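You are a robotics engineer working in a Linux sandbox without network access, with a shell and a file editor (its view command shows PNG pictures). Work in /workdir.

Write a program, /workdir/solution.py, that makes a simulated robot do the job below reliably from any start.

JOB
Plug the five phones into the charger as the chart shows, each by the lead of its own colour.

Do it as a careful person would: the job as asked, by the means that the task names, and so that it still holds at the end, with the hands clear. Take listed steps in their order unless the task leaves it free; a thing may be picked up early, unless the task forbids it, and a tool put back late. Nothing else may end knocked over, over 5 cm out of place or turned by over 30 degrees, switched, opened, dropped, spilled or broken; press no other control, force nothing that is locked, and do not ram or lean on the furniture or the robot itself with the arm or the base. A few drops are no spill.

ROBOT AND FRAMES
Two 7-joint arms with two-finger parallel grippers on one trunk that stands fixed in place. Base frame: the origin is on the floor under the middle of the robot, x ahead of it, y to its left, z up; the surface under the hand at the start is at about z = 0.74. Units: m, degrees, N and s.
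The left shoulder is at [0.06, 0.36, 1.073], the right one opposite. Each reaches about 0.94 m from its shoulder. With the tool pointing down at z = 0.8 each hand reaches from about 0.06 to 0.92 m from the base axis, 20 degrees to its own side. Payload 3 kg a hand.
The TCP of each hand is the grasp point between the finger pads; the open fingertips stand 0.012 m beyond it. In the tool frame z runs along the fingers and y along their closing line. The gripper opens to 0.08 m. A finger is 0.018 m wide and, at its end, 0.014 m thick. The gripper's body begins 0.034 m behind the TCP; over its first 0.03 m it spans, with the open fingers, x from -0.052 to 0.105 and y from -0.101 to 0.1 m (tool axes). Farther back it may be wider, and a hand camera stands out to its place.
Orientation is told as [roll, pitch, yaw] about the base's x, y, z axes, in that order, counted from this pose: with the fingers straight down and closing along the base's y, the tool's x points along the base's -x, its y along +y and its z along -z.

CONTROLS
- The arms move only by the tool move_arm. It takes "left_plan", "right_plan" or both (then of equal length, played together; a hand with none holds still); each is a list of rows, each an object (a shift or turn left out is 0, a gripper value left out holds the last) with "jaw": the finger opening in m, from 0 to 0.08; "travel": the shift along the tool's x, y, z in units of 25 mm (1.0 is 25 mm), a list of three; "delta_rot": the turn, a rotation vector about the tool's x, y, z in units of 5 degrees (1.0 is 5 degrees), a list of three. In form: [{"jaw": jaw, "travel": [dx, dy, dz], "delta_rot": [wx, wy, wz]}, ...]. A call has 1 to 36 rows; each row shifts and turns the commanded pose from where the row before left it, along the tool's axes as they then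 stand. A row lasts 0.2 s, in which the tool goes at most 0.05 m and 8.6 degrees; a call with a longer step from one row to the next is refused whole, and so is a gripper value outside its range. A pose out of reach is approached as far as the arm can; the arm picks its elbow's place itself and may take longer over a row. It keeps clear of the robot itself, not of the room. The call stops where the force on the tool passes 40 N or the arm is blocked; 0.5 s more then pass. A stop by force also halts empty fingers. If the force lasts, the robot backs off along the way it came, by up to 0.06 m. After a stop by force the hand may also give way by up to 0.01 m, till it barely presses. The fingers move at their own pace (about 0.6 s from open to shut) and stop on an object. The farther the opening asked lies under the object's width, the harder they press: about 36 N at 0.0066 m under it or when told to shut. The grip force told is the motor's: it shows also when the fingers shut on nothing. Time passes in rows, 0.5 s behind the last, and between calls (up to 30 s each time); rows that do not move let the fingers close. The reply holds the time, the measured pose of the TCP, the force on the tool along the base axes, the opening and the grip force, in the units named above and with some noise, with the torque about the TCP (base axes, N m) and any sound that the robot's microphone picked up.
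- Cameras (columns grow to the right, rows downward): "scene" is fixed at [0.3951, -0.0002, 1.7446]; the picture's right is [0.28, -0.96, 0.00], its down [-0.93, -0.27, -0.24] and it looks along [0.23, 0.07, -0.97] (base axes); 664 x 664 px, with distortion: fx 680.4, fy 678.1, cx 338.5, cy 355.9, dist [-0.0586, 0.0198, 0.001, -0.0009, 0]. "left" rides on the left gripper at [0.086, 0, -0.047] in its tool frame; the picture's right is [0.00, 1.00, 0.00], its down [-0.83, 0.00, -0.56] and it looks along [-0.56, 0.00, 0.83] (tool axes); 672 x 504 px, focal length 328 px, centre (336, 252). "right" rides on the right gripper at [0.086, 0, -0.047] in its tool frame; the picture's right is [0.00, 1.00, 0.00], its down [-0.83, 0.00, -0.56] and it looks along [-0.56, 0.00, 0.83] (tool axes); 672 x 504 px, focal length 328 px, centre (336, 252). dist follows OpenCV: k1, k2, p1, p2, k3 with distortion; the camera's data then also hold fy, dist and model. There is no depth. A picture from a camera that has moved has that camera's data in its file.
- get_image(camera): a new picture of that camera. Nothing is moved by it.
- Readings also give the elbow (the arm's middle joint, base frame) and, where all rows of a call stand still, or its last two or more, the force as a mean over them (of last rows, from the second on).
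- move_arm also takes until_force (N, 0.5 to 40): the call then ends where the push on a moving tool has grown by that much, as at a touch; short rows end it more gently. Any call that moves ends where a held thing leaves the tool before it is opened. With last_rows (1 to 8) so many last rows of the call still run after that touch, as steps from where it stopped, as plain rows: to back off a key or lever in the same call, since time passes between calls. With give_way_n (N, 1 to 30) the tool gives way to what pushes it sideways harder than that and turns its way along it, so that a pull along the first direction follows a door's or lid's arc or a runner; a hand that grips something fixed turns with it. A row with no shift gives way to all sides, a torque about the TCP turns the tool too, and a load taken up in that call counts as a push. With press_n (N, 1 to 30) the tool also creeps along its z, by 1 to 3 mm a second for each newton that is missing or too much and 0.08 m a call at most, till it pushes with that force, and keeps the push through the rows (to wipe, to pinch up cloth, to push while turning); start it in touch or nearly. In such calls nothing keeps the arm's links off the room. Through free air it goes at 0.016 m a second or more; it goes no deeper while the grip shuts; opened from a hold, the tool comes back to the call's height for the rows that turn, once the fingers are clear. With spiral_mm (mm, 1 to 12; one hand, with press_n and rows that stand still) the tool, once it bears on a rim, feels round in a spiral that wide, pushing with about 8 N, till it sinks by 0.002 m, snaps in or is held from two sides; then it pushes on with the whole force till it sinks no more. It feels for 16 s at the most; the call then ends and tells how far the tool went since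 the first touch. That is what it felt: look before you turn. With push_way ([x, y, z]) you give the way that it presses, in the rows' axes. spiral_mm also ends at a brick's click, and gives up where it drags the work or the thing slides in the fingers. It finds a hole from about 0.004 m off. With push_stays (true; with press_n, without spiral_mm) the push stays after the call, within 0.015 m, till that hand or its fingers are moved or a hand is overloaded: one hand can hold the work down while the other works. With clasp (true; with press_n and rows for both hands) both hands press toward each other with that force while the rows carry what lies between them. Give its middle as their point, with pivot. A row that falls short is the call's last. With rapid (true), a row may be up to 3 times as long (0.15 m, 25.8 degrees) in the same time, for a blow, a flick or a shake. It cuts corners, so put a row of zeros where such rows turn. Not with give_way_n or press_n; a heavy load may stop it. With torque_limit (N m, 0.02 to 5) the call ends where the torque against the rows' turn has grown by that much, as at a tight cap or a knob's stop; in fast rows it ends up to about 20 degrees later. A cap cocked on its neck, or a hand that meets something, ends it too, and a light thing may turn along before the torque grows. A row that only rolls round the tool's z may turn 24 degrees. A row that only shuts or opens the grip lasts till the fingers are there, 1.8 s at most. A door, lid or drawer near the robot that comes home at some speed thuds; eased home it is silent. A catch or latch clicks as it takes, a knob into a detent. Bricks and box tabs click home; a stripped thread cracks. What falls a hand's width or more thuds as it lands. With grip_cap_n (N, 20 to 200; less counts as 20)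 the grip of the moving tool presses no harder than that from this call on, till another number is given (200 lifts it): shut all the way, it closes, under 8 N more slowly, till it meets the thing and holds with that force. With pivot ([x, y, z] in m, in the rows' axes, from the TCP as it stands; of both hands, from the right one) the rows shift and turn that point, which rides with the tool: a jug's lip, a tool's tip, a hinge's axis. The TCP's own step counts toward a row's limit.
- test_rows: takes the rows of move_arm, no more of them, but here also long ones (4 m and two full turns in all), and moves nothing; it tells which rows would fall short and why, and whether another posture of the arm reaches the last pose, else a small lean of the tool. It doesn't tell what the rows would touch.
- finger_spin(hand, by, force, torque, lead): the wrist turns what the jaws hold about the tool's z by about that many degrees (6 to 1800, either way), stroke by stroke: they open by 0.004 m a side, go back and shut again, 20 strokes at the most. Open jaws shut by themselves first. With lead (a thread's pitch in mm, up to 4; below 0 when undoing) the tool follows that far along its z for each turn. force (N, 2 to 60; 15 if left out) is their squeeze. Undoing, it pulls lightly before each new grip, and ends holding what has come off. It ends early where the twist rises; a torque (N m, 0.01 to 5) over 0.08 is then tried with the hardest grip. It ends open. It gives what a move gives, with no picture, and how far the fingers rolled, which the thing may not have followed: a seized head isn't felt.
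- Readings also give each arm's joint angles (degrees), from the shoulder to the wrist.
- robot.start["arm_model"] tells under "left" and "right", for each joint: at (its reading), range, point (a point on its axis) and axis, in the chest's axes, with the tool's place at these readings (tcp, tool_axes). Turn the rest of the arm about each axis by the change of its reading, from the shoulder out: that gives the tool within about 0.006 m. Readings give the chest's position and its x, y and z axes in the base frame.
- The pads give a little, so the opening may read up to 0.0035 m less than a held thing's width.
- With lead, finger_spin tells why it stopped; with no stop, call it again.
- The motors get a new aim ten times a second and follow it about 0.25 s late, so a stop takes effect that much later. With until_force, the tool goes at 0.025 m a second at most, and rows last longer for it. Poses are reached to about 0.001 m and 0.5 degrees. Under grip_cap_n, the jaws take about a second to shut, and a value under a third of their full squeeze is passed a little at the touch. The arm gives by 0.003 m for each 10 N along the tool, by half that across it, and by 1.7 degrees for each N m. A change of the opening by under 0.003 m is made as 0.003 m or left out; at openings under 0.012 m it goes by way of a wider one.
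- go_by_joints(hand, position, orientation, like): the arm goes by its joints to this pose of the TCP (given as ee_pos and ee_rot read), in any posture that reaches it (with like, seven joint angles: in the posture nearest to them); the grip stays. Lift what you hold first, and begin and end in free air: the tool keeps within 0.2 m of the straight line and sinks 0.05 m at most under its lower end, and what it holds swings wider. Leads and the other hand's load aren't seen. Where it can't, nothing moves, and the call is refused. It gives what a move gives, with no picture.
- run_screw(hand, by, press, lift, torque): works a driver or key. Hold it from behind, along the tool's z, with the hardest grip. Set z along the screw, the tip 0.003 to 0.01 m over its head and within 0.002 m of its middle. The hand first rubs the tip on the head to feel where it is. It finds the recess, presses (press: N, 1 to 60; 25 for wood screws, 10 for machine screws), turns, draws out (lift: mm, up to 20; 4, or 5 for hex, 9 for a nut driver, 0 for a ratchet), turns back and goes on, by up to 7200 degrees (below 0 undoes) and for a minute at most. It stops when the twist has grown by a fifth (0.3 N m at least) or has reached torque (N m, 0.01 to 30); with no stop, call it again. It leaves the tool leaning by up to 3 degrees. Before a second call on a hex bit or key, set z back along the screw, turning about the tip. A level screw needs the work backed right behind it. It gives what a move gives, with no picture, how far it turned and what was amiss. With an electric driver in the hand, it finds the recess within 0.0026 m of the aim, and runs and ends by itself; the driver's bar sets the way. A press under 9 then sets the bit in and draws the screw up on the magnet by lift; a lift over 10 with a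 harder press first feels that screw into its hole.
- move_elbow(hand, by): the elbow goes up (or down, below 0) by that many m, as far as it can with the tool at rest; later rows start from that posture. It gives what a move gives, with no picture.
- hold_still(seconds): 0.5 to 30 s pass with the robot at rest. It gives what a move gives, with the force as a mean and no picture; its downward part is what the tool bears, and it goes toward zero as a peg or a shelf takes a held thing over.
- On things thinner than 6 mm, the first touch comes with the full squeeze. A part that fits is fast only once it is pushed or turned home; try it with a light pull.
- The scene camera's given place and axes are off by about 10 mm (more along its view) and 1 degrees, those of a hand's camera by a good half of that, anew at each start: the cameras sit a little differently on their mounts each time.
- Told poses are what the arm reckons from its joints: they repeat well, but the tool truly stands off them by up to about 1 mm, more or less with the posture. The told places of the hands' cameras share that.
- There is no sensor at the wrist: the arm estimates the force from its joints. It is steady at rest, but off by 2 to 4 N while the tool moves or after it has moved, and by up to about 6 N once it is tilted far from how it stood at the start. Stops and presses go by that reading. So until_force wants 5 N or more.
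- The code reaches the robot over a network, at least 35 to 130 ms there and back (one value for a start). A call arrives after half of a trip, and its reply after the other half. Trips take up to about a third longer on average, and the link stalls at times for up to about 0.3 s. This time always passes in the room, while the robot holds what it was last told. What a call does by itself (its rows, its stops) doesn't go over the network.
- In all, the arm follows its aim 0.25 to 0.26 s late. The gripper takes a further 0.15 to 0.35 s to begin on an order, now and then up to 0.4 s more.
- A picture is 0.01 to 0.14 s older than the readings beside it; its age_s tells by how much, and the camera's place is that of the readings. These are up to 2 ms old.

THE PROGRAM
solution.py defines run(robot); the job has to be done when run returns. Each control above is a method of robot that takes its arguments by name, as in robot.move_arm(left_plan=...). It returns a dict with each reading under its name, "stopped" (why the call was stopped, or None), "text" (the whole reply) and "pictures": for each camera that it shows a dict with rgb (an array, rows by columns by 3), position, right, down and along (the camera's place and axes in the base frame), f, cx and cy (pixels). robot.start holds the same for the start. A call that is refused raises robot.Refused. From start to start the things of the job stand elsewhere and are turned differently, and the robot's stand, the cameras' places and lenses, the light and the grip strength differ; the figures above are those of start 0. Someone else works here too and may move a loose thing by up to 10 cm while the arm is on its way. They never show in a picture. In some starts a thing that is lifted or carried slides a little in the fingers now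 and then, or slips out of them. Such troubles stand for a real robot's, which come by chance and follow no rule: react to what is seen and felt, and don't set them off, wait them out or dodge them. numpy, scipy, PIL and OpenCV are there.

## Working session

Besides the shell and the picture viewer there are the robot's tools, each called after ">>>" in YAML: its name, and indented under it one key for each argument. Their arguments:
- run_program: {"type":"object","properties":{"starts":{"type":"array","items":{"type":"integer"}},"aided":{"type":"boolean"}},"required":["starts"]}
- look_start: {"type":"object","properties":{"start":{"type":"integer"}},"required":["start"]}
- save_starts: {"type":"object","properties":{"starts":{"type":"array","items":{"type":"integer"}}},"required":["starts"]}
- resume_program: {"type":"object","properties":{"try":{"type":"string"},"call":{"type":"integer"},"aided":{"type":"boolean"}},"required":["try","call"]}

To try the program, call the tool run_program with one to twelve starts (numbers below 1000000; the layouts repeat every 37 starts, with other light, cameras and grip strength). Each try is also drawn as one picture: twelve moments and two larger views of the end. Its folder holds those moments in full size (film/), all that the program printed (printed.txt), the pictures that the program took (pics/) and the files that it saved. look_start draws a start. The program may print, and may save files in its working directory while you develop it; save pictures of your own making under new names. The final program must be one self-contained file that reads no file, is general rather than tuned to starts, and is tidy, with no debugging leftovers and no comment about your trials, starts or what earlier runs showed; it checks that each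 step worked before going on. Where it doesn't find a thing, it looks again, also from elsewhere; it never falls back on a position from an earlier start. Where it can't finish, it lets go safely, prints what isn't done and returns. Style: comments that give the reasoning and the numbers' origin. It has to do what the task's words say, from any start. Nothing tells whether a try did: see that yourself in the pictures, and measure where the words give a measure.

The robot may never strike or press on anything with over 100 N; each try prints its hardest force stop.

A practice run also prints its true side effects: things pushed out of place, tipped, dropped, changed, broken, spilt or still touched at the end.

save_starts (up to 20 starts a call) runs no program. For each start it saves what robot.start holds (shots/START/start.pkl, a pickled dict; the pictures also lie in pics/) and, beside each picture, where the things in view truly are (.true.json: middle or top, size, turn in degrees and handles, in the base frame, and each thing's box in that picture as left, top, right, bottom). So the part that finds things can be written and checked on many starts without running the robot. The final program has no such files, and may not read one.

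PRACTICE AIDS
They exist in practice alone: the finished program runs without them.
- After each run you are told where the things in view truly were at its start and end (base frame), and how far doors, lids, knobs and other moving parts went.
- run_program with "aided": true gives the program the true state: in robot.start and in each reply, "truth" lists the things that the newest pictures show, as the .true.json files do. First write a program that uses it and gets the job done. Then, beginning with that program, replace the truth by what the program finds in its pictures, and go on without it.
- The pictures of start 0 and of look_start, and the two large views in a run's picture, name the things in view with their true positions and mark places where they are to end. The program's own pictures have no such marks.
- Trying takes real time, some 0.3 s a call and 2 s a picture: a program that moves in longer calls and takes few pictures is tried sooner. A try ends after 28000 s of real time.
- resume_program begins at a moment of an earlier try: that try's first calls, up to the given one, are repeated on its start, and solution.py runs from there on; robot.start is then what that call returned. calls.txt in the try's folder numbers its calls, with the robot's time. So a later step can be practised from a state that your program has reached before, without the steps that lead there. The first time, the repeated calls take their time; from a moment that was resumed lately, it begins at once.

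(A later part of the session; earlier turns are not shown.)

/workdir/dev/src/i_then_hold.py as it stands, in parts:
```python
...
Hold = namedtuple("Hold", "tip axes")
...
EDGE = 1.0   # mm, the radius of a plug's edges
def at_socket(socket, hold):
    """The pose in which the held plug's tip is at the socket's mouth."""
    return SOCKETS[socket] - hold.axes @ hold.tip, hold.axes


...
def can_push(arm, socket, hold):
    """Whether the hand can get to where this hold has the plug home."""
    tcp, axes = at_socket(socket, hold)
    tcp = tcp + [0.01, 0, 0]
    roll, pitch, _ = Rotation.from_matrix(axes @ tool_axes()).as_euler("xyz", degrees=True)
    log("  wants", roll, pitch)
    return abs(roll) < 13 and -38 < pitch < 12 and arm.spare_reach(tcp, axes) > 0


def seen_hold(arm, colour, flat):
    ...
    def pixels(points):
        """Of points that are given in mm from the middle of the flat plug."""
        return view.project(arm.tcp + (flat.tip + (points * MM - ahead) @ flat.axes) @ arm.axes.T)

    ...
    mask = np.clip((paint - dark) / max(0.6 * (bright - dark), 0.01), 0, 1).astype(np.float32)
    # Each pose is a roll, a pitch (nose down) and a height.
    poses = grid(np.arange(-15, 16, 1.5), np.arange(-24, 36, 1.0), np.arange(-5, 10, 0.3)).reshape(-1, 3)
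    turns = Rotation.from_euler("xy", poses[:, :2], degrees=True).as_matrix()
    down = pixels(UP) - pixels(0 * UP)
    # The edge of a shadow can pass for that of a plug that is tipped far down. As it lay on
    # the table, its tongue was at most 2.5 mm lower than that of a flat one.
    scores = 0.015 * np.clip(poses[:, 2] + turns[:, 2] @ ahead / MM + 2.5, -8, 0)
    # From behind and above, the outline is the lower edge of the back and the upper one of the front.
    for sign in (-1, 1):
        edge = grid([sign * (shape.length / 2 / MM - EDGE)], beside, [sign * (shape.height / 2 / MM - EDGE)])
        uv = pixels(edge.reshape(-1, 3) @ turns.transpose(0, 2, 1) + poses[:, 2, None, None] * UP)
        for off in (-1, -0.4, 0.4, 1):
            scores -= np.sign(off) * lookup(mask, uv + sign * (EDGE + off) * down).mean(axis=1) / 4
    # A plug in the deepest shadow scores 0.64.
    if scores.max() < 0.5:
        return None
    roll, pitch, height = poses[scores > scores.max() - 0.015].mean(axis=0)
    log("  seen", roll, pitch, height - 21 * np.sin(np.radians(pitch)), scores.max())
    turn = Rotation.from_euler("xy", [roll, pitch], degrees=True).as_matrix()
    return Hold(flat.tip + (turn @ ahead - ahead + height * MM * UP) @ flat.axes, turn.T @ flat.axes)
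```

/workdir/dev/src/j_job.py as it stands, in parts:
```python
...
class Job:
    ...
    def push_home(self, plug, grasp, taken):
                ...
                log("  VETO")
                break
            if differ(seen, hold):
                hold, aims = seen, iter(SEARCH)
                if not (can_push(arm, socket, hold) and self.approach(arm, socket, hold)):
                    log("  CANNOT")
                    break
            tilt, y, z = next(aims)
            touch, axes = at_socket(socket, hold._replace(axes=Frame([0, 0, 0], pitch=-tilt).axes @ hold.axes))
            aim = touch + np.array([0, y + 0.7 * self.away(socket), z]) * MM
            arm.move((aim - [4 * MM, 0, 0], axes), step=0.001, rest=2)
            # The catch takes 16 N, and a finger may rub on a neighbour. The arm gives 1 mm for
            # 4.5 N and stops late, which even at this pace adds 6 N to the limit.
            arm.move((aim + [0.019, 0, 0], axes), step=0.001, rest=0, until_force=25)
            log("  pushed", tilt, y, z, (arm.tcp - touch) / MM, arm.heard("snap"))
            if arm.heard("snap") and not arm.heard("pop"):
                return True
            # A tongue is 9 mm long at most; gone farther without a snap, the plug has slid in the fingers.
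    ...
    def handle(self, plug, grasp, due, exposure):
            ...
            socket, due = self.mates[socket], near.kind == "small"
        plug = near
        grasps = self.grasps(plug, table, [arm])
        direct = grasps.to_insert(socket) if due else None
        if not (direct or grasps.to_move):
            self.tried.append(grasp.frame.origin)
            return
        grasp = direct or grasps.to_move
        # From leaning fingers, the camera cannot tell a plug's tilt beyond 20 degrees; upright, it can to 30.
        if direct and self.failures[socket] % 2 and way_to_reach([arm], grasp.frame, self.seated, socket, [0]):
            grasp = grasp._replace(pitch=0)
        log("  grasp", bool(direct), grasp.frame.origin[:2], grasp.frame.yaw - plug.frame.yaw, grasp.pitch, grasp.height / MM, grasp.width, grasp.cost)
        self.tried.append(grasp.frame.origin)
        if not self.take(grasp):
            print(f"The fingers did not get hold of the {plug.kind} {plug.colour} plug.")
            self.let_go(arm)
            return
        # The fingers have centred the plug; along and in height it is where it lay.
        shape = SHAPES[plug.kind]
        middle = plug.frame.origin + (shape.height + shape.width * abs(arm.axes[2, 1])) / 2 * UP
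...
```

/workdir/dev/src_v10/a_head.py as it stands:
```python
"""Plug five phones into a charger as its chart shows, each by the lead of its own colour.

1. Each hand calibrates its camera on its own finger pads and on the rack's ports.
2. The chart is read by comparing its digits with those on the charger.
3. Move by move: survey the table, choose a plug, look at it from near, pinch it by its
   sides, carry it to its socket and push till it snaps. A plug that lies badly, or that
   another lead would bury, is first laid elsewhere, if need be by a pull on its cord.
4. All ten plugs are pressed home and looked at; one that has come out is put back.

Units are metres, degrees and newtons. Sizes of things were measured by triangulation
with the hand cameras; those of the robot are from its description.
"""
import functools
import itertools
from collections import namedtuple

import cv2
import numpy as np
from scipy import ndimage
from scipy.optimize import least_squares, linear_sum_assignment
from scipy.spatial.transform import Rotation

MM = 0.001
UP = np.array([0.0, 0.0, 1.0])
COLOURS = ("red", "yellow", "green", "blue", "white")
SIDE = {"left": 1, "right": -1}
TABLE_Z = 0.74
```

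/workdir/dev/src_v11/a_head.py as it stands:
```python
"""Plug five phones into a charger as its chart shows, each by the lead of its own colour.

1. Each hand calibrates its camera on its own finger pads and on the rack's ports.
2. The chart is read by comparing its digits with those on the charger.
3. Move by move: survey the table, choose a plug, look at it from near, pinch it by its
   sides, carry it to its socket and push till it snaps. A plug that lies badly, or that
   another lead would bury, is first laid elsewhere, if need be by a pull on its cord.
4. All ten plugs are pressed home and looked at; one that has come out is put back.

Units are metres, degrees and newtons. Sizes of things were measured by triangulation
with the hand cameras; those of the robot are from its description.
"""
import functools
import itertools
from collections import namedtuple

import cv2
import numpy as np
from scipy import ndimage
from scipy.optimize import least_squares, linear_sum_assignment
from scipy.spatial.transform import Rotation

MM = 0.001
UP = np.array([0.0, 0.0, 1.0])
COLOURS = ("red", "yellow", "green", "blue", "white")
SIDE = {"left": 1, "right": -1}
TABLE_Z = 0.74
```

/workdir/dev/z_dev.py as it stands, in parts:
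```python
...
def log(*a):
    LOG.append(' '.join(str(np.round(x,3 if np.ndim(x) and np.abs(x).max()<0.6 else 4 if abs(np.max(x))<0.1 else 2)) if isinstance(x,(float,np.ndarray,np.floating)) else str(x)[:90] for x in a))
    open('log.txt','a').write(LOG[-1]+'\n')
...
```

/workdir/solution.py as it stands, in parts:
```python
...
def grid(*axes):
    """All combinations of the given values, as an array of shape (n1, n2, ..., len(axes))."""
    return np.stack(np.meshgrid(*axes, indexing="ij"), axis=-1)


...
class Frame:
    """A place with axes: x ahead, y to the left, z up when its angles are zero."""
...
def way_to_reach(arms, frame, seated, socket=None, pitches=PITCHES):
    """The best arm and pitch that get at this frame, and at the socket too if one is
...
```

```bash
cd /workdir && cat dev/src/i_plan.py
```

```text
# ---------------------------------------------------------------- planning a grasp

# Leaning the fingers ahead draws the hand back from the rack and adds reach; beyond
# 25 degrees the camera would come within 15 mm of the table.
PITCHES = (-10, 0, -18, -25)
BEHIND = 3 * MM        # the fingers behind the body's middle: they stay 4 mm from the rack
SKIM = 1.2 * MM        # the fingertips' height over the table when they take a plug,
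HIGH = 4.4 * MM        # when they have to stay above a cord that lies beside it,
LOW = 0.4 * MM         # when they take a cord,
CARRY = 52 * MM        # when they carry a plug: over seated plugs and their cords,
DRAG = 12 * MM         # and when they draw one by its cord: just over the other plugs
NOISE = 8              # mm2 of a map that need not be a thing
# The lowest edges of the hand in tool axes: body, block before it, camera, fingers.
HAND = MM * np.vstack([grid(*edges).reshape(-1, 3) for edges in (
    ([-22, 0, 22], np.linspace(-101, 101, 41), [-35]),
    ([-53, -42, -31], [-18, 0, 18], [-41]),
    ([88], [-17, 0, 17], [-44]), ([106], [-17, 0, 17], [-62]),
    ([-10, 10], np.linspace(-27, 27, 10), [12]), ([-12, 12], [-37, 37], [-20]))])

# frame: on the table under the fingertips, with the tool's yaw. heading: of what is pinched,
# toward the tongue; width: its width; opening: of the fingers before; tether: how far it may
# be taken from the lead's seated end. cost: 1 is about a move. run_in: how far ahead of
# the frame the fingers come down.
Grasp = namedtuple("Grasp", "arm frame pitch height heading width opening tether cost run_in",
                   defaults=[0.0])
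# The ways to pull a cord, in its own axes. A short pull cannot draw another lead tight.
PULLS = np.array([Frame([0, 0, 0], angle).world([-length * MM, 0, 0])
                  for length in (30, 45, 60, 75) for angle in range(-50, 51, 20)])


def tool_pose(frame, pitch, height):
    """The pose that has the fingers' ends over this frame, their lowest edge at this height."""
    axes = tool_axes(0, pitch, frame.yaw)
    # A finger is 18 mm wide and, shut, ends 12.3 mm beyond the TCP.
    ends = frame.origin + (height + 9 * MM * abs(np.sin(np.radians(pitch)))) * UP
    return ends - 12.3 * MM * axes[:, 2], axes


def clears_rack(tcp, axes, seated):
    """Whether the hand keeps 2 mm from the rack and the seated plugs."""
    x, y, z = (tcp + HAND @ axes.T).T
    heights = [PHONE_TOP * ((x > -2 * MM) & (y > RACK_RIGHT - 3 * MM) & (y < RACK_LEFT + 3 * MM)),
               CHARGER_TOP * ((x > -3 * MM) & (abs(y) < CHARGER_HALF + 5 * MM))]
    heights += [(PORT_Z + 4.5 * MM) * ((x > -0.038) & (abs(y - SOCKETS[socket, 1]) < 0.011))
                for socket in seated]
    height = np.max(heights, axis=0)
    return not np.any((height > 0) & (z < height + 2 * MM))


def way_to_reach(arms, frame, seated, socket=None, pitches=PITCHES):
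    """The best arm and pitch that get at this frame, and at the socket too if one is
    given; None if there is none."""
    # From farther round, the shortest turn back would lead through the wrist's stop.
    if abs(frame.yaw) > 165:
        return None
    ways = []
    for rank, pitch in enumerate(pitches):
        poses = [tool_pose(frame, pitch, SKIM)]
        if not clears_rack(*poses[0], seated):
            continue
        if socket is not None:
            poses.append(tool_pose(Frame([-0.01, SOCKETS[socket, 1], 0]), pitch, PORT_Z))
        for arm in arms:
            spare = min(arm.spare_reach(*pose) for pose in poses)
            if spare > 8 * MM and arm.can_turn(frame.origin, frame.yaw):
                ways.append((0.012 * rank - min(spare, 0.04) - 0.01 * spare, arm, pitch))
    return min(ways, key=lambda way: way[0])[1:] if ways else None


def outline(plug):
    """Points that fill the plug, from its sleeve to the tip of its tongue."""
    length, width, _, tongue = np.array(SHAPES[plug.kind]) / MM
    return plug.frame.world(np.vstack([
        patch((-length / 2, length / 2), (-width / 2, width / 2), 3),
        patch((length / 2, length / 2 + tongue), (2 - width / 2, width / 2 - 2), 3),
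        patch((-length / 2 - 8, -length / 2), (-2, 2), 3)]))


def neighbours(socket, seated):
    """The seated plugs that a finger has to pass on the way to this socket."""
    return [other for other in seated if max(socket, other) < PORTS and abs(other - socket) == 1]


def within_tether(places, socket, tether):
    """Whether the fingers can bring what they hold to these places: the cord is long enough,
    and they are clear of the rack and of the table's edge."""
    x = places[..., 0]
    return (np.linalg.norm(places - SOCKETS[socket], axis=-1) < tether) & (x > -0.3) & (x < -0.04)


class Grasps:
    """The ways to take one plug, as a map shows them.

    mate is the socket of the lead's other end, others are the other loose plugs, and tried
    the places where a grasp was tried before."""

    def __init__(self, arms, table, plug, mate, others, seated, tried):
        self.arms, self.table, self.plug, self.mate = arms, table, plug, mate
        self.seated, self.tried = seated, tried
        self.bodies = np.vstack([np.zeros((0, 3))] + [outline(other) for other in others])
        self.untwisted = next(filter(None, (table.untwisted(plug, other) for other in others)), None)

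    def clutter(self, layer, frame, width):
        """What lies on a thing of this width, beside it, and under the fingers (mm2), with
        fingers of 18 by 14 mm and a margin of 1.5 mm; None if they would land on a plug."""
        inner = (width + ROOM) / 2 / MM + 1.5
        x, y, _ = frame.local(self.bodies).T / MM
        if np.any((abs(x) < 10.5) & (abs(y) < inner + 14)):
            return None
        areas = [self.table.area(layer, frame, (-11, 11), across)
                 for across in (width / 2 / MM - 1, inner, inner + 14)]
        return np.diff(areas, prepend=0)

    def risk(self, frame):
        """The cost of a place where grasps have failed, or where the fingers would press on
        a cord within 65 mm of its socket, which may lever its plug out."""
        x, y, _ = frame.world(patch((-10, 10), (-26, 26), 4)).T
        levers = any(np.any((x > -0.065) & (abs(y - SOCKETS[socket, 1]) < 0.006)) for socket in self.seated)
        return 1.5 * levers + sum(np.linalg.norm(frame.origin - place) < 8 * MM for place in self.tried)

    def tether(self, frame, length):
        """How far from the lead's seated end a point may go that is this length from the plug.
        A seventh of the cord is left for its bends."""
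        if self.mate not in self.seated:
            return np.inf
        return max(min(0.85 * (LEAD - length), 0.3), np.linalg.norm(frame.origin - SOCKETS[self.mate]))

    def on_body(self, socket=None):
        """The best grasp on the body, or None. With a socket, one from which the same
        arm can push the plug home."""
        if not self.plug.score:
            return None
        width, heading = SHAPES[self.plug.kind].width, self.plug.frame.yaw
        layer = self.table.in_the_way(self.plug, 0.04)
        # The fingers are 1 mm too thick for the gap to a neighbour in the charger; far back
        # and high up on the plug they rub least. There they have to be nearly upright.
        narrow = socket is not None and neighbours(socket, self.seated)
        holds = [(BEHIND, PITCHES, 0.3 if narrow else 0.0), (9 * MM, PITCHES[:2], 0.1)]
        # The closing fingers turn a plug by 10 degrees; that can keep the hand off the rack.
        turns = [(0, 0.0), (-10 * np.sign(heading), 0.15)]
        if socket is None:
            holds.append((-5 * MM, PITCHES, 0.2))
            turns.append((-180 * np.sign(heading), 0.3))
        elif len(narrow) == 2:
            holds.pop(0)
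        grasps = []
        for (behind, pitches, worse), (turn, skew) in itertools.product(holds, turns):
            frame = Frame(self.plug.frame.world([-behind, 0, 0]), heading + turn)
            clutter = self.clutter(layer, frame, width)
            way = clutter is not None and way_to_reach(self.arms, frame, self.seated, socket, pitches)
            # A cord on the plug would be caught between plug and palm, and be carried along.
            if not way or socket is not None and clutter[0] > NOISE:
                continue
            over, beside, under = clutter
            cost = worse + skew + 1.5 * (over > NOISE) + beside / 200 + under / 600 + self.risk(frame)
            height = HIGH if narrow or beside + under > NOISE else SKIM
            grasps.append(Grasp(way[0], frame, way[1], height, frame.yaw - 180 * round(turn / 180),
                                width, width + ROOM, self.tether(frame, 0.0), cost))
        return min(grasps, key=lambda grasp: grasp.cost, default=None)

    def from_the_front(self):
        """A grasp on a body that another plug lies against, or None. The fingers come down
        before it and slide back along its sides, which pushes the other one off."""
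        frame, width = self.plug.frame, SHAPES[self.plug.kind].width
        if not self.plug.score or self.clutter(self.table.seen, frame, width) is not None:
            return None
        for run_in in np.arange(10, 51, 5) * MM:
            landing = Frame(frame.world([run_in, 0, 0]), frame.yaw)
            clutter = self.clutter(self.table.in_the_way(self.plug, 0.04), landing, width)
            way = clutter is not None and way_to_reach(self.arms, landing, self.seated)
            if way and way_to_reach(way[:1], frame, self.seated, pitches=way[1:]):
                cost = 0.5 + 6 * run_in + clutter.sum() / 200 + self.risk(landing) + self.risk(frame)
                return Grasp(way[0], frame, way[1], HIGH if clutter.sum() > NOISE else SKIM, frame.yaw,
                             width, width + ROOM, self.tether(frame, 0.0), cost, run_in)
        return None

    def on_cord(self):
        """The best grasp on the cord, near the plug and well away from other cords, or None."""
        best, cord = None, self.table.follow_cord(self.plug)
        for rank, along in enumerate(cord[:45]):
            length = 0.026 + rank * STEP
            # The farther from the plug the cord is taken, the less surely the plug follows.
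            least = 0.35 + 6 * length
            if best and best.cost < least:
                break
            tether = self.tether(along, length)
            if not within_tether(along.world(PULLS), self.mate, tether).any():
                continue
            layer = self.table.in_the_way(self.plug, length)
            yaw = wrap(2 * along.yaw) / 2
            bend = abs(wrap(cord[max(rank - 2, 0)].yaw - cord[:rank + 3][-1].yaw))
            # Taken askew, the cord bends between the fingers, and the hand keeps off the rack.
            for skew in (skew for skew in (0, 18, 36) if skew <= abs(yaw) + 5):
                frame = Frame(along.origin, yaw - skew * np.sign(yaw))
                span = CORD + 18 * MM * np.tan(np.radians(skew))
                clutter = self.clutter(layer, frame, span + 2 * MM)
                if clutter is None or clutter[0] + clutter[1] > NOISE / 2:
                    continue
                way = way_to_reach(self.arms, frame, self.seated, pitches=sorted(PITCHES, key=abs))
                cost = least + skew / 120 + (bend / 80) ** 2 + clutter[2] / 30 + self.risk(frame)
                seen = self.table.at(self.table.seen, frame.origin) > 0.5
                if way and seen and not (best and best.cost < cost):
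                    best = Grasp(way[0], frame, way[1], LOW, along.yaw, CORD, span + ROOM, tether, cost)
        return best

    def to_move(self):
        """The best grasp that is good enough to bring the plug to a better place, or None."""
        body = self.on_body() or self.from_the_front()
        # A pull on a twisted cord draws the twist tight, and drags both plugs.
        cord = None if body and self.untwisted else self.on_cord()
        return min(filter(None, (body, cord)), key=lambda grasp: grasp.cost, default=None)

    def to_untwist(self):
        """The grasp with which a twist can be undone, or None."""
        grasp = self.untwisted and self.to_move
        # 20 mm short of its place, the plug is still across the other one.
        reaches = grasp and within_tether(self.untwisted.origin, self.mate, grasp.tether + 0.02)
        return grasp if reaches and grasp.width > CORD else None

    def to_insert(self, socket):
        """The best grasp to push the plug home with; None if it had better be moved first."""
        grasp = self.on_body(socket)
        return grasp if grasp and grasp.cost < self.to_move.cost + 1 else None


# ---------------------------------------------------------------- planning the order

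def cover(places, start, end):
    """How likely (0 to 1) a plug at each of these places is to have a cord in its way that
    leaves the rack at y = start, and whose other end is at y = end."""
    # A lead hangs in a parabola about 0.19 m deep; this is its first half.
    share = np.linspace(0, 1, 30)
    course = np.column_stack([-0.02 - 0.17 * share, start + (end - start) / 2 * (1 - np.sqrt(1 - share))])
    off = np.linalg.norm(np.asarray(places)[..., None, :2] - course, axis=-1).min(axis=-1)
    # The open fingers take up 26 mm to each side, and a cord lies some 15 mm off that line.
    return np.exp(-(off / 0.04) ** 2)


def swept(y, start, end):
    """How likely a plug at y is to be dragged along by a cord that goes from start to end."""
    return 0.8 * ((y - start) * (y - end) < 0)


def fenced_off(y, ends, loop):
    """Whether a lead that hangs between the two y of loop parts a plug at y from both ends
    of its own lead. Lifted back over that lead, the plug's cord would be hooked round it."""
    plug, goal, mate = ((own - loop[0]) * (own - loop[1]) < 0 for own in (y, *ends))
    return (plug != goal) & (plug != mate)


def cornered(places):
    """How near (0 to 1) to the rack these places are. There the hand cannot turn, and the
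    cords of seated plugs hang in the air."""
    return np.clip((places[..., 0] + 0.1) / 0.04, 0, 1)


def off_goal(goal, places):
    """The cost of these places for a plug that is to go to this frame: 1 at 30 mm from it."""
    return (np.linalg.norm(places - goal.origin, axis=-1) / 0.03) ** 2 + cornered(places)


class Order:
    """What each order of plugging costs: the loose plugs that cords would sweep or cover.

    places are those of the loose plugs, by their sockets; mates pairs the sockets of each lead."""

    def __init__(self, places, mates):
        self.places, self.mates = places, mates
        self.threats = functools.cache(self.threats)
        self.best = functools.cache(self.best)

    def hazard(self, own, places, socket, last):
        """How likely the plug for the socket own is to suffer at these places when the given
        socket is plugged; last tells that the other end of that lead is in by then."""
        mate, goal = self.mates[socket], SOCKETS[socket, 1]
        start, end = (self.places.get(its, SOCKETS[its])[1] for its in (socket, mate))
        end = SOCKETS[mate, 1] if last else end
        y = places[..., 1]
        # Cords that cross drag each other: on its way to the charger, one may shift plugs 70 mm off.
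        on_the_way = (y > min(start, goal) - 0.07) & (y < max(start, goal) + 0.07)
        shifted = (socket < PORTS) * cornered(places) * on_the_way
        hindered = np.max([swept(y, start, goal), cover(places, goal, end),
                           last * cover(places, end, goal), 0.5 * shifted], axis=0)
        hooked = last * fenced_off(y, SOCKETS[[own, self.mates[own]], 1], (goal, end))
        return (1 + cornered(places)) * hindered + hooked

    def threats(self, socket, last):
        threats = {own: float(self.hazard(own, place, socket, last)) for own, place in self.places.items()}
        threats.pop(socket, None)
        if self.mates[socket] in threats:
            # The lead's other end goes along with the cord, unless the rack is in its way.
            place, goal = self.places[self.mates[socket]], SOCKETS[socket, 1]
            threats[self.mates[socket]] = float(cornered(place) * cover(place, goal, goal))
        return threats

    def threatened(self, socket, seated):
        """The hazard for each plug that is still loose when this socket is plugged."""
        threats = self.threats(socket, self.mates[socket] in seated)
        return {own: hazard for own, hazard in threats.items() if own not in seated}

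    def cost(self, socket, seated):
        """The cost of the best order that goes on with this socket."""
        # Carrying one end of a lead pushes its loose end toward the rack. It is hardest to
        # get back from under the charger's close cords, so the phones come first.
        early = (socket < PORTS) * sum(phone not in seated for phone in range(PORTS, len(SOCKETS)))
        wedged = len(neighbours(socket, seated)) == 2
        return (sum(self.threatened(socket, seated).values()) + 0.5 * early + 0.8 * wedged
                + self.best(seated | {socket})[0])

    def best(self, seated):
        """The cost of the best order from here on, and its first socket."""
        return min(((self.cost(socket, seated), socket) for socket in self.mates if socket not in seated),
                   default=(0.0, None))

    def exposure(self, own, socket, seated, places):
        """What it costs if the plug for the socket own waits at each of these places, in
        the best order that goes on with the given socket."""
        mate, goal = SOCKETS[[self.mates[own], own], 1]
        worst = cover(places, mate, mate)
        while socket != own:
            if socket != self.mates[own]:
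                worst = np.maximum(worst, self.hazard(own, places, socket, self.mates[socket] in seated))
            seated = seated | {socket}
            socket = self.best(seated)[1]
        # From there its own cord will sweep the plugs that are left, and may cross itself.
        y = places[:, 1]
        harm = sum(swept(self.places[other][1], y, goal) for other in self.threatened(own, seated))
        return worst + harm + 0.3 * swept(mate, y, goal) + 0.4 * cornered(places)


def free_spot(arms, table, plug, grasp, socket, mate, seated, exposure):
    """Where the fingers are to put down what they hold, so that the plug lies free, has
    little exposure (a function of places) and can be taken to its socket by one arm.
    None if the fingers can reach no place."""
    layer = table.in_the_way(plug, 0.25)
    if grasp.width == CORD:
        # The plug follows a pull on its cord by as much.
        places = plug.frame.world(PULLS)
    else:
        # Nearer to the rack the hand has no room; farther off, the cord would hang off the table.
        places = grid(np.arange(-0.2, -0.055, 0.01), np.arange(-0.28, 0.42, 0.01), [0.0]).reshape(-1, 3)
        places = places[abs(np.linalg.norm(places - plug.frame.origin, axis=1) - 0.135) < 0.115]
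    root = ([plug.frame] + table.follow_cord(plug)[:18])[-1].world([-0.02, 0, 0])
    spots = []
    for place, risk in zip(places, exposure(places)):
        shift = plug.frame.local(place)
        # The cord is springy: the plug swings with the line from a point farther down it.
        swing = wrap(bearing(place - root) - bearing(plug.frame.origin - root))
        spot = Frame(place, wrap(plug.frame.yaw + np.clip(swing, -45, 45)))
        # Things count three times on the plug's own place, and once where the fingers go.
        clutter = sum(table.area(layer, spot, (-15 - margin, 20 + margin), 15 + margin)
                      for margin in (0, 8, 18))
        cost = clutter / 300 + 4 * np.linalg.norm(shift) + 1.5 * risk + max(abs(spot.yaw) - 30, 0) / 100
        if grasp.width == CORD:
            goal = Frame(Frame(grasp.frame.origin, grasp.heading).world(shift), grasp.frame.yaw)
        else:
            spot = Frame(place, np.clip(spot.yaw, -25, 25))
            turn = np.clip(spot.yaw - grasp.heading, -110, 110)
            # From a bend narrower than 70 mm the plug springs ahead and outward when it is let go.
            aside = place[1] - SOCKETS[mate, 1]
            spring = (mate in seated and abs(aside) < 0.07) * np.array([15, 9 * np.sign(aside), 0]) * MM
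            goal = Frame(spot.world(plug.frame.local(grasp.frame.origin)) - spring, grasp.frame.yaw + turn)
        if within_tether(goal.origin, mate, grasp.tether):
            spots.append((cost, spot, goal))
    reachable = []
    for _, spot, goal in sorted(spots, key=lambda entry: entry[0]):
        if way_to_reach([grasp.arm], goal, seated, pitches=[grasp.pitch]):
            # It may end 12 mm ahead of that place, and turned by 15 degrees.
            if all(way_to_reach(arms, Frame(spot.origin + [0.012, 0, 0], spot.yaw + turn), seated, socket)
                   for turn in (-15, 15)):
                return goal
            reachable.append(goal)
    return reachable[0] if reachable else None
```

```bash
cd /workdir && python3 - <<'E'
import re
p='dev/src/j_job.py'; s=open(p).read()
s=s.replace("""            touch, axes = at_socket(socket, hold._replace(axes=Frame([0, 0, 0], pitch=-tilt).axes @ hold.axes))
""","""            touch, axes = at_socket(socket, Hold(hold.tip, Frame([0, 0, 0], pitch=-tilt).axes @ hold.axes))
""")
s=s.replace("""        # From leaning fingers, the camera cannot tell a plug's tilt beyond 20 degrees; upright, it can to 30.
        if direct and self.failures[socket] % 2 and way_to_reach([arm], grasp.frame, self.seated, socket, [0]):
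            grasp = grasp._replace(pitch=0)
""","""        # Leaning fingers hide a plug's tilt beyond 20 degrees from the camera, upright ones beyond 30.
        upright = direct and self.failures[socket] % 2
        if upright and way_to_reach([arm], grasp.frame, self.seated, socket, [0]):
            grasp = grasp._replace(pitch=0)
""")
open(p,'w').write(s)
p='dev/src/i_then_hold.py'; s=open(p).read()
s=s.replace("""    # From behind and above, the outline is the lower edge of the back and the upper one of the front.
    for sign in (-1, 1):
        edge = grid([sign * (shape.length / 2 / MM - EDGE)], beside, [sign * (shape.height / 2 / MM - EDGE)])
        uv = pixels(edge.reshape(-1, 3) @ turns.transpose(0, 2, 1) + poses[:, 2, None, None] * UP)
""","""    # From behind and above, the outline is the lower edge of the back and the upper one of the front.
    corner = np.array([shape.length, shape.height]) / 2 / MM - EDGE
    for sign in (-1, 1):
        edge = grid([sign * corner[0]], beside, [sign * corner[1]]).reshape(-1, 3)
        uv = pixels(edge @ turns.transpose(0, 2, 1) + poses[:, 2, None, None] * UP)
""")
s=s.replace("""    log("  wants", roll, pitch)
""","""    log("  wants", roll, pitch)
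    # Beyond these angles the hand's body or its camera would meet the table or the rack.
""")
open(p,'w').write(s)
p='dev/src/a_head.py'; s=open(p).read()
s=s.replace("""3. Move by move: survey the table, choose a plug, look at it from near, pinch it by its
   sides, carry it to its socket and push till it snaps. A plug that lies badly, or that
   another lead would bury, is first laid elsewhere, if need be by a pull on its cord.
""","""3. Move by move: survey the table, choose a plug, look at it from near, pinch it by its
   sides, carry it to its socket, see how it sits in the fingers, and push till it snaps.
   A plug that lies badly, or that another lead would bury, is first laid elsewhere, if
   need be by a pull on its cord.
""")
open(p,'w').write(s)
E
dev/final.sh; awk 'length>108' solution.py; dev/mk.sh dev/z_dev.py; cp -r dev/src dev/src_v12
```

```text
1720 solution.py
1765 solution.py
```

>>> run_program:
  starts: [1086,245,1055,255,242,97,166,257]
  aided: true

```text
start 1086: the program ran to its end; ended at 848 s after 451 calls; force stops 0; side effects: none; picture: runs/076_start1086/film.png
truly, at the start (base frame, m): red charging lead middle [0.589, 0.154, 0.742]; red small plug middle [0.722, 0.18, 0.744], turned -92.0 degrees; red large plug middle [0.72, 0.116, 0.744], turned -92.0 degrees; yellow charging lead middle [0.472, -0.078, 0.742]; yellow small plug middle [0.564, 0.022, 0.744], turned -56.0 degrees; yellow large plug middle [0.6, -0.031, 0.744], turned -56.0 degrees; green charging lead middle [0.523, -0.174, 0.743]; green small plug middle [0.626, -0.086, 0.744], turned -61.0 degrees; green large plug middle [0.654, -0.143, 0.744], turned -67.0 degrees; blue charging lead middle [0.517, -0.249, 0.743]; blue small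 plug middle [0.645, -0.295, 0.744], turned -97.0 degrees; blue large plug middle [0.651, -0.232, 0.744], turned -94.0 degrees; white charging lead middle [0.595, -0.334, 0.742]; white small plug middle [0.692, -0.326, 0.744], turned -109.0 degrees; white large plug middle [0.714, -0.265, 0.744], turned -109.0 degrees; boxed battery middle [0.649, 0.36, 0.748], turned -90.0 degrees
truly, at the end (base frame, m): red charging lead middle [0.611, 0.031, 0.757]; red small plug middle [0.726, 0.157, 0.774], turned -90.0 degrees; red large plug middle [0.727, -0.096, 0.774], turned -90.0 degrees; yellow charging lead middle [0.607, -0.04, 0.757]; yellow small plug middle [0.726, 0.073, 0.774], turned -90.0 degrees; yellow large plug middle [0.726, -0.156, 0.774], turned -90.0 degrees; green charging lead middle [0.605, -0.101, 0.755]; green small plug middle [0.726, -0.011, 0.774], turned -90.0 degrees; green large plug middle [0.726, -0.126, 0.774], turned -89.0 degrees; blue charging lead middle [0.61, -0.223, 0.752]; blue small plug middle [0.726, -0.301, 0.774], turned -90.0 degrees; blue large plug middle [0.726, -0.216, 0.773], turned -90.0 degrees; white charging lead middle [0.619, -0.321, 0.758]; white small plug middle [0.726, -0.385, 0.774], turned -90.0 degrees; white large plug middle [0.726, -0.186, 0.774], turned -90.0 degrees; brown box inner wall middle [0.466, 0.595, 0.741], turned to -0.0 degrees (shut 90.0, open 0.0)
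truly, parts that move: brown box right front ear turns from 90 (shut) to 0 (open) degrees: -0 at the start, -0 to -0 on the way, -0 at the end; brown box right side turns from 90 (shut) to 0 (open) degrees: 0 at the start, 0 to 0 on the way, 0 at the end; brown box inner wall turns from 90 (shut) to 0 (open) degrees: -0 at the start, -0 to -0 on the way, -0 at the end
All five phones are plugged in as the chart shows.
MB 312 moves 15 {0: 2, 3: 3, 4: 2, 7: 2}

start 245: the program ran to its end; ended at 868 s after 454 calls; force stops 0; side effects: none; picture: runs/076_start245/film.png
truly, at the start (base frame, m): red charging lead middle [0.44, 0.185, 0.742]; red small plug middle [0.573, 0.16, 0.744], turned -114.0 degrees; red large plug middle [0.547, 0.102, 0.744], turned -114.0 degrees; yellow charging lead middle [0.402, -0.032, 0.742]; yellow small plug middle [0.529, 0.017, 0.744], turned -83.0 degrees; yellow large plug middle [0.537, -0.047, 0.744], turned -83.0 degrees; green charging lead middle [0.53, -0.121, 0.743]; green small plug middle [0.619, -0.02, 0.744], turned -55.0 degrees; green large plug middle [0.657, -0.071, 0.744], turned -55.0 degrees; blue charging lead middle [0.5, -0.174, 0.743]; blue small plug middle [0.635, -0.181, 0.744], turned -79.0 degrees; blue large plug middle [0.623, -0.118, 0.745], turned -79.0 degrees; white charging lead middle [0.49, -0.422, 0.742]; white small plug middle [0.625, -0.403, 0.744], turned -68.0 degrees; white large plug middle [0.601, -0.344, 0.744], turned -68.0 degrees; boxed battery middle [0.599, 0.36, 0.748], turned -90.0 degrees
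truly, at the end (base frame, m): red charging lead middle [0.561, 0.031, 0.758]; red small plug middle [0.676, 0.157, 0.774], turned -90.0 degrees; red large plug middle [0.677, -0.096, 0.774], turned -90.0 degrees; yellow charging lead middle [0.557, -0.043, 0.755]; yellow small plug middle [0.676, 0.073, 0.774], turned -90.0 degrees; yellow large plug middle [0.676, -0.156, 0.773], turned -91.0 degrees; green charging lead middle [0.549, -0.056, 0.755]; green small plug middle [0.676, -0.011, 0.774], turned -90.0 degrees; green large plug middle [0.677, -0.126, 0.774], turned -90.0 degrees; blue charging lead middle [0.547, -0.255, 0.755]; blue small plug middle [0.676, -0.301, 0.774], turned -90.0 degrees; blue large plug middle [0.676, -0.216, 0.774], turned -90.0 degrees; white charging lead middle [0.553, -0.287, 0.757]; white small plug middle [0.676, -0.385, 0.774], turned -90.0 degrees; white large plug middle [0.676, -0.186, 0.774], turned -90.0 degrees; boxed battery middle [0.599, 0.36, 0.748], turned -90.0 degrees
truly, parts that move: brown box right front ear turns from 90 (shut) to 0 (open) degrees: -0 at the start, -0 to -0 on the way, -0 at the end
All five phones are plugged in as the chart shows.
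MB 312 moves 16 {1: 4, 2: 3, 4: 2}

start 1055: the program ran to its end; ended at 924 s after 491 calls; force stops 0; side effects: none; picture: runs/076_start1055/film.png
truly, at the start (base frame, m): red charging lead middle [0.459, 0.328, 0.742]; red small plug middle [0.588, 0.286, 0.744], turned -121.0 degrees; red large plug middle [0.555, 0.231, 0.744], turned -121.0 degrees; yellow charging lead middle [0.489, 0.216, 0.742]; yellow small plug middle [0.626, 0.19, 0.744], turned -123.0 degrees; yellow large plug middle [0.591, 0.136, 0.744], turned -123.0 degrees; green charging lead middle [0.518, 0.014, 0.742]; green small plug middle [0.64, 0.071, 0.744], turned -79.0 degrees; green large plug middle [0.653, 0.008, 0.744], turned -79.0 degrees; blue charging lead middle [0.491, -0.142, 0.743]; blue small plug middle [0.615, -0.088, 0.744], turned -53.0 degrees; blue large plug middle [0.576, -0.038, 0.744], turned -54.0 degrees; white charging lead middle [0.421, -0.19, 0.743]; white small plug middle [0.548, -0.24, 0.744], turned -98.0 degrees; white large plug middle [0.555, -0.18, 0.745], turned -97.0 degrees; boxed battery middle [0.599, 0.51, 0.748], turned -90.0 degrees
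truly, at the end (base frame, m): red charging lead middle [0.561, 0.181, 0.758]; red small plug middle [0.676, 0.307, 0.774], turned -90.0 degrees; red large plug middle [0.676, 0.054, 0.774], turned -90.0 degrees; yellow charging lead middle [0.558, 0.099, 0.757]; yellow small plug middle [0.676, 0.223, 0.774], turned -90.0 degrees; yellow large plug middle [0.676, -0.006, 0.774], turned -90.0 degrees; green charging lead middle [0.548, 0.08, 0.754]; green small plug middle [0.676, 0.139, 0.774], turned -90.0 degrees; green large plug middle [0.677, 0.024, 0.774], turned -90.0 degrees; blue charging lead middle [0.546, -0.101, 0.76]; blue small plug middle [0.676, -0.151, 0.774], turned -90.0 degrees; blue large plug middle [0.677, -0.066, 0.774], turned -90.0 degrees; white charging lead middle [0.553, -0.134, 0.756]; white small plug middle [0.676, -0.235, 0.774], turned -90.0 degrees; white large plug middle [0.677, -0.036, 0.774], turned -90.0 degrees; phone body middle [0.477, -0.518, 0.748], turned -90.0 degrees
The small blue plug has come out again.
All five phones are plugged in as the chart shows.
MB 312 moves 17 {0: 2, 2: 2, 3: 2, 4: 3, 8: 3}

start 255: the program ran to its end; ended at 757 s after 401 calls; force stops 0; side effects: none; picture: runs/076_start255/film.png
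truly, at the start (base frame, m): red charging lead middle [0.579, 0.389, 0.742]; red small plug middle [0.708, 0.347, 0.744], turned -121.0 degrees; red large plug middle [0.675, 0.292, 0.744], turned -121.0 degrees; yellow charging lead middle [0.51, 0.244, 0.742]; yellow small plug middle [0.644, 0.226, 0.744], turned -111.0 degrees; yellow large plug middle [0.621, 0.166, 0.744], turned -111.0 degrees; green charging lead middle [0.585, 0.118, 0.742]; green small plug middle [0.72, 0.115, 0.744], turned -105.0 degrees; green large plug middle [0.704, 0.053, 0.744], turned -105.0 degrees; blue charging lead middle [0.586, -0.101, 0.745]; blue small plug middle [0.718, -0.086, 0.744], turned -70.0 degrees; blue large plug middle [0.696, -0.025, 0.744], turned -70.0 degrees; white charging lead middle [0.483, -0.097, 0.741]; white small plug middle [0.618, -0.112, 0.744], turned -83.0 degrees; white large plug middle [0.61, -0.048, 0.744], turned -83.0 degrees; boxed battery middle [0.699, 0.56, 0.748], turned -90.0 degrees
truly, at the end (base frame, m): red charging lead middle [0.66, 0.231, 0.759]; red small plug middle [0.776, 0.357, 0.774], turned -90.0 degrees; red large plug middle [0.776, 0.104, 0.775], turned -91.0 degrees; yellow charging lead middle [0.657, 0.161, 0.758]; yellow small plug middle [0.776, 0.273, 0.774], turned -90.0 degrees; yellow large plug middle [0.777, 0.044, 0.774], turned -90.0 degrees; green charging lead middle [0.648, 0.134, 0.756]; green small plug middle [0.776, 0.189, 0.774], turned -90.0 degrees; green large plug middle [0.776, 0.074, 0.775], turned -90.0 degrees; blue charging lead middle [0.649, -0.071, 0.759]; blue small plug middle [0.776, -0.101, 0.774], turned -90.0 degrees; blue large plug middle [0.776, -0.016, 0.775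], turned -90.0 degrees; white charging lead middle [0.653, -0.084, 0.758]; white small plug middle [0.776, -0.185, 0.774], turned -90.0 degrees; white large plug middle [0.776, 0.014, 0.775], turned -90.0 degrees; phone body middle [0.577, -0.468, 0.748], turned -90.0 degrees
All five phones are plugged in as the chart shows.
MB 312 moves 12 {2: 2, 4: 2}

start 242: the program ran to its end; ended at 930 s after 482 calls; force stops 0; side effects: none; picture: runs/076_start242/film.png
truly, at the start (base frame, m): red charging lead middle [0.446, 0.198, 0.743]; red small plug middle [0.55, 0.28, 0.744], turned -56.0 degrees; red large plug middle [0.571, 0.245, 0.745], turned -60.0 degrees; yellow charging lead middle [0.494, 0.155, 0.743]; yellow small plug middle [0.625, 0.175, 0.744], turned -99.0 degrees; yellow large plug middle [0.625, 0.114, 0.745], turned -89.0 degrees; green charging lead middle [0.547, 0.082, 0.743]; green small plug middle [0.679, 0.069, 0.744], turned -105.0 degrees; green large plug middle [0.662, 0.008, 0.744], turned -107.0 degrees; blue charging lead middle [0.52, -0.177, 0.743]; blue small plug middle [0.644, -0.13, 0.744], turned -62.0 degrees; blue large plug middle [0.614, -0.075, 0.744], turned -59.0 degrees; white charging lead middle [0.585, -0.183, 0.743]; white small plug middle [0.712, -0.226, 0.744], turned -95.0 degrees; white large plug middle [0.72, -0.163, 0.744], turned -97.0 degrees; phone body middle [0.527, -0.518, 0.748], turned -90.0 degrees
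truly, at the end (base frame, m): red charging lead middle [0.61, 0.18, 0.758]; red small plug middle [0.726, 0.307, 0.774], turned -90.0 degrees; red large plug middle [0.726, 0.054, 0.774], turned -90.0 degrees; yellow charging lead middle [0.607, 0.111, 0.757]; yellow small plug middle [0.726, 0.223, 0.774], turned -90.0 degrees; yellow large plug middle [0.727, -0.006, 0.774], turned -90.0 degrees; green charging lead middle [0.598, 0.082, 0.755]; green small plug middle [0.726, 0.139, 0.774], turned -90.0 degrees; green large plug middle [0.727, 0.024, 0.774], turned -90.0 degrees; blue charging lead middle [0.6, -0.101, 0.755]; blue small plug middle [0.726, -0.151, 0.774], turned -90.0 degrees; blue large plug middle [0.727, -0.065, 0.774], turned -90.0 degrees; white charging lead middle [0.608, -0.147, 0.758]; white small plug middle [0.726, -0.235, 0.774], turned -90.0 degrees; white large plug middle [0.726, -0.036, 0.774], turned -90.0 degrees; phone body middle [0.527, -0.518, 0.748], turned -90.0 degrees
truly, parts that move: brown box inner wall turns from 90 (shut) to 0 (open) degrees: -0 at the start, -0 to -0 on the way, -0 at the end
All five phones are plugged in as the chart shows.
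MB 312 moves 17 {0: 2, 2: 2, 3: 3, 4: 3, 8: 2}

start 97: the program ran to its end; ended at 874 s after 459 calls; force stops 0; side effects: none; picture: runs/076_start97/film.png
truly, at the start (base frame, m): red charging lead middle [0.44, 0.186, 0.742]; red small plug middle [0.573, 0.161, 0.744], turned -114.0 degrees; red large plug middle [0.547, 0.102, 0.744], turned -114.0 degrees; yellow charging lead middle [0.402, -0.032, 0.742]; yellow small plug middle [0.529, 0.017, 0.744], turned -83.0 degrees; yellow large plug middle [0.537, -0.047, 0.744], turned -83.0 degrees; green charging lead middle [0.53, -0.121, 0.743]; green small plug middle [0.619, -0.019, 0.744], turned -55.0 degrees; green large plug middle [0.657, -0.071, 0.744], turned -55.0 degrees; blue charging lead middle [0.5, -0.174, 0.743]; blue small plug middle [0.635, -0.181, 0.744], turned -79.0 degrees; blue large plug middle [0.623, -0.118, 0.745], turned -79.0 degrees; white charging lead middle [0.491, -0.422, 0.742]; white small plug middle [0.625, -0.403, 0.744], turned -68.0 degrees; white large plug middle [0.602, -0.344, 0.744], turned -68.0 degrees; boxed battery middle [0.599, 0.36, 0.748], turned -90.0 degrees
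truly, at the end (base frame, m): red charging lead middle [0.56, 0.031, 0.758]; red small plug middle [0.676, 0.157, 0.774], turned -90.0 degrees; red large plug middle [0.677, -0.096, 0.774], turned -90.0 degrees; yellow charging lead middle [0.557, -0.042, 0.756]; yellow small plug middle [0.676, 0.073, 0.774], turned -90.0 degrees; yellow large plug middle [0.677, -0.156, 0.774], turned -90.0 degrees; green charging lead middle [0.548, -0.06, 0.755]; green small plug middle [0.676, -0.011, 0.774], turned -90.0 degrees; green large plug middle [0.677, -0.126, 0.774], turned -90.0 degrees; blue charging lead middle [0.547, -0.257, 0.755]; blue small plug middle [0.676, -0.301, 0.774], turned -90.0 degrees; blue large plug middle [0.676, -0.216, 0.774], turned -90.0 degrees; white charging lead middle [0.553, -0.287, 0.758]; white small plug middle [0.676, -0.385, 0.774], turned -90.0 degrees; white large plug middle [0.677, -0.186, 0.774], turned -90.0 degrees; brown box right front ear middle [0.463, 0.482, 0.741], turned to -0.0 degrees (shut 90.0, open 0.0)
truly, parts that move: brown box right front ear turns from 90 (shut) to 0 (open) degrees: -0 at the start, -0 to -0 on the way, -0 at the end
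All five phones are plugged in as the chart shows.
MB 312 moves 16 {1: 4, 2: 3, 4: 2}

start 166: the program ran to its end; ended at 823 s after 443 calls; force stops 0; side effects: none; picture: runs/076_start166/film.png
truly, at the start (base frame, m): red charging lead middle [0.604, 0.229, 0.742]; red small plug middle [0.721, 0.298, 0.744], turned -73.0 degrees; red large plug middle [0.74, 0.237, 0.744], turned -73.0 degrees; yellow charging lead middle [0.527, 0.061, 0.743]; yellow small plug middle [0.62, 0.159, 0.744], turned -57.0 degrees; yellow large plug middle [0.654, 0.106, 0.745], turned -57.0 degrees; green charging lead middle [0.602, 0.122, 0.744]; green small plug middle [0.731, 0.084, 0.744], turned -126.0 degrees; green large plug middle [0.692, 0.033, 0.744], turned -126.0 degrees; blue charging lead middle [0.612, 0.029, 0.743]; blue small plug middle [0.701, -0.072, 0.744], turned -125.0 degrees; blue large plug middle [0.738, -0.02, 0.744], turned -125.0 degrees; white charging lead middle [0.567, -0.259, 0.742]; white small plug middle [0.702, -0.276, 0.744], turned -84.0 degrees; white large plug middle [0.695, -0.213, 0.744], turned -84.0 degrees; phone body middle [0.577, -0.518, 0.748], turned -90.0 degrees
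truly, at the end (base frame, m): red charging lead middle [0.661, 0.181, 0.757]; red small plug middle [0.776, 0.307, 0.774], turned -90.0 degrees; red large plug middle [0.777, 0.054, 0.774], turned -90.0 degrees; yellow charging lead middle [0.658, 0.11, 0.755]; yellow small plug middle [0.776, 0.223, 0.774], turned -90.0 degrees; yellow large plug middle [0.776, -0.006, 0.774], turned -90.0 degrees; green charging lead middle [0.65, 0.076, 0.756]; green small plug middle [0.776, 0.139, 0.774], turned -90.0 degrees; green large plug middle [0.776, 0.024, 0.774], turned -90.0 degrees; blue charging lead middle [0.647, -0.119, 0.755]; blue small plug middle [0.776, -0.151, 0.774], turned -90.0 degrees; blue large plug middle [0.776, -0.066, 0.774], turned -90.0 degrees; white charging lead middle [0.653, -0.136, 0.758]; white large plug middle [0.777, -0.035, 0.774], turned -90.0 degrees; phone body middle [0.577, -0.518, 0.748], turned -90.0 degrees; phone screen middle [0.669, -0.518, 0.751], turned -90.0 degrees
truly, parts that move: brown box right front ear turns from 90 (shut) to 0 (open) degrees: -0 at the start, -0 to -0 on the way, -0 at the end
The large green plug has slipped in the fingers, or out of them.
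All five phones are plugged in as the chart shows.
MB 312 moves 15 {0: 2, 1: 2, 2: 2, 4: 3}

start 257: the program ran to its end; ended at 830 s after 431 calls; force stops 0; side effects: none; picture: runs/076_start257/film.png
truly, at the start (base frame, m): red charging lead middle [0.54, 0.214, 0.742]; red small plug middle [0.67, 0.176, 0.744], turned -120.0 degrees; red large plug middle [0.638, 0.12, 0.744], turned -120.0 degrees; yellow charging lead middle [0.597, 0.096, 0.744]; yellow small plug middle [0.728, 0.113, 0.744], turned -95.0 degrees; yellow large plug middle [0.722, 0.049, 0.744], turned -95.0 degrees; green charging lead middle [0.571, 0.058, 0.743]; green small plug middle [0.692, -0.001, 0.744], turned -126.0 degrees; green large plug middle [0.645, -0.059, 0.745], turned -136.0 degrees; blue charging lead middle [0.591, -0.045, 0.742]; blue small plug middle [0.694, -0.133, 0.744], turned -118.0 degrees; blue large plug middle [0.723, -0.076, 0.744], turned -120.0 degrees; white charging lead middle [0.6, -0.247, 0.742]; white small plug middle [0.705, -0.333, 0.744], turned -116.0 degrees; white large plug middle [0.733, -0.276, 0.744], turned -116.0 degrees; phone body middle [0.577, -0.568, 0.748], turned -90.0 degrees
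truly, at the end (base frame, m): red charging lead middle [0.661, 0.13, 0.758]; red small plug middle [0.776, 0.257, 0.774], turned -90.0 degrees; red large plug middle [0.776, 0.004, 0.775], turned -90.0 degrees; yellow charging lead middle [0.656, 0.062, 0.759]; yellow small plug middle [0.776, 0.173, 0.774], turned -90.0 degrees; yellow large plug middle [0.776, -0.056, 0.774], turned -90.0 degrees; green charging lead middle [0.648, 0.033, 0.756]; green small plug middle [0.776, 0.089, 0.774], turned -90.0 degrees; green large plug middle [0.776, -0.026, 0.775], turned -90.0 degrees; blue charging lead middle [0.646, -0.158, 0.755]; blue small plug middle [0.776, -0.201, 0.774], turned -90.0 degrees; blue large plug middle [0.776, -0.116, 0.774], turned -90.0 degrees; white charging lead middle [0.653, -0.187, 0.758]; white small plug middle [0.776, -0.285, 0.774], turned -90.0 degrees; white large plug middle [0.777, -0.086, 0.774], turned -90.0 degrees; phone body middle [0.577, -0.568, 0.748], turned -90.0 degrees
truly, parts that move: brown box right front ear turns from 90 (shut) to 0 (open) degrees: -0 at the start, -0 to -0 on the way, -0 at the end
All five phones are plugged in as the chart shows.
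MB 312 moves 14 {0: 2, 2: 2, 3: 3}
```

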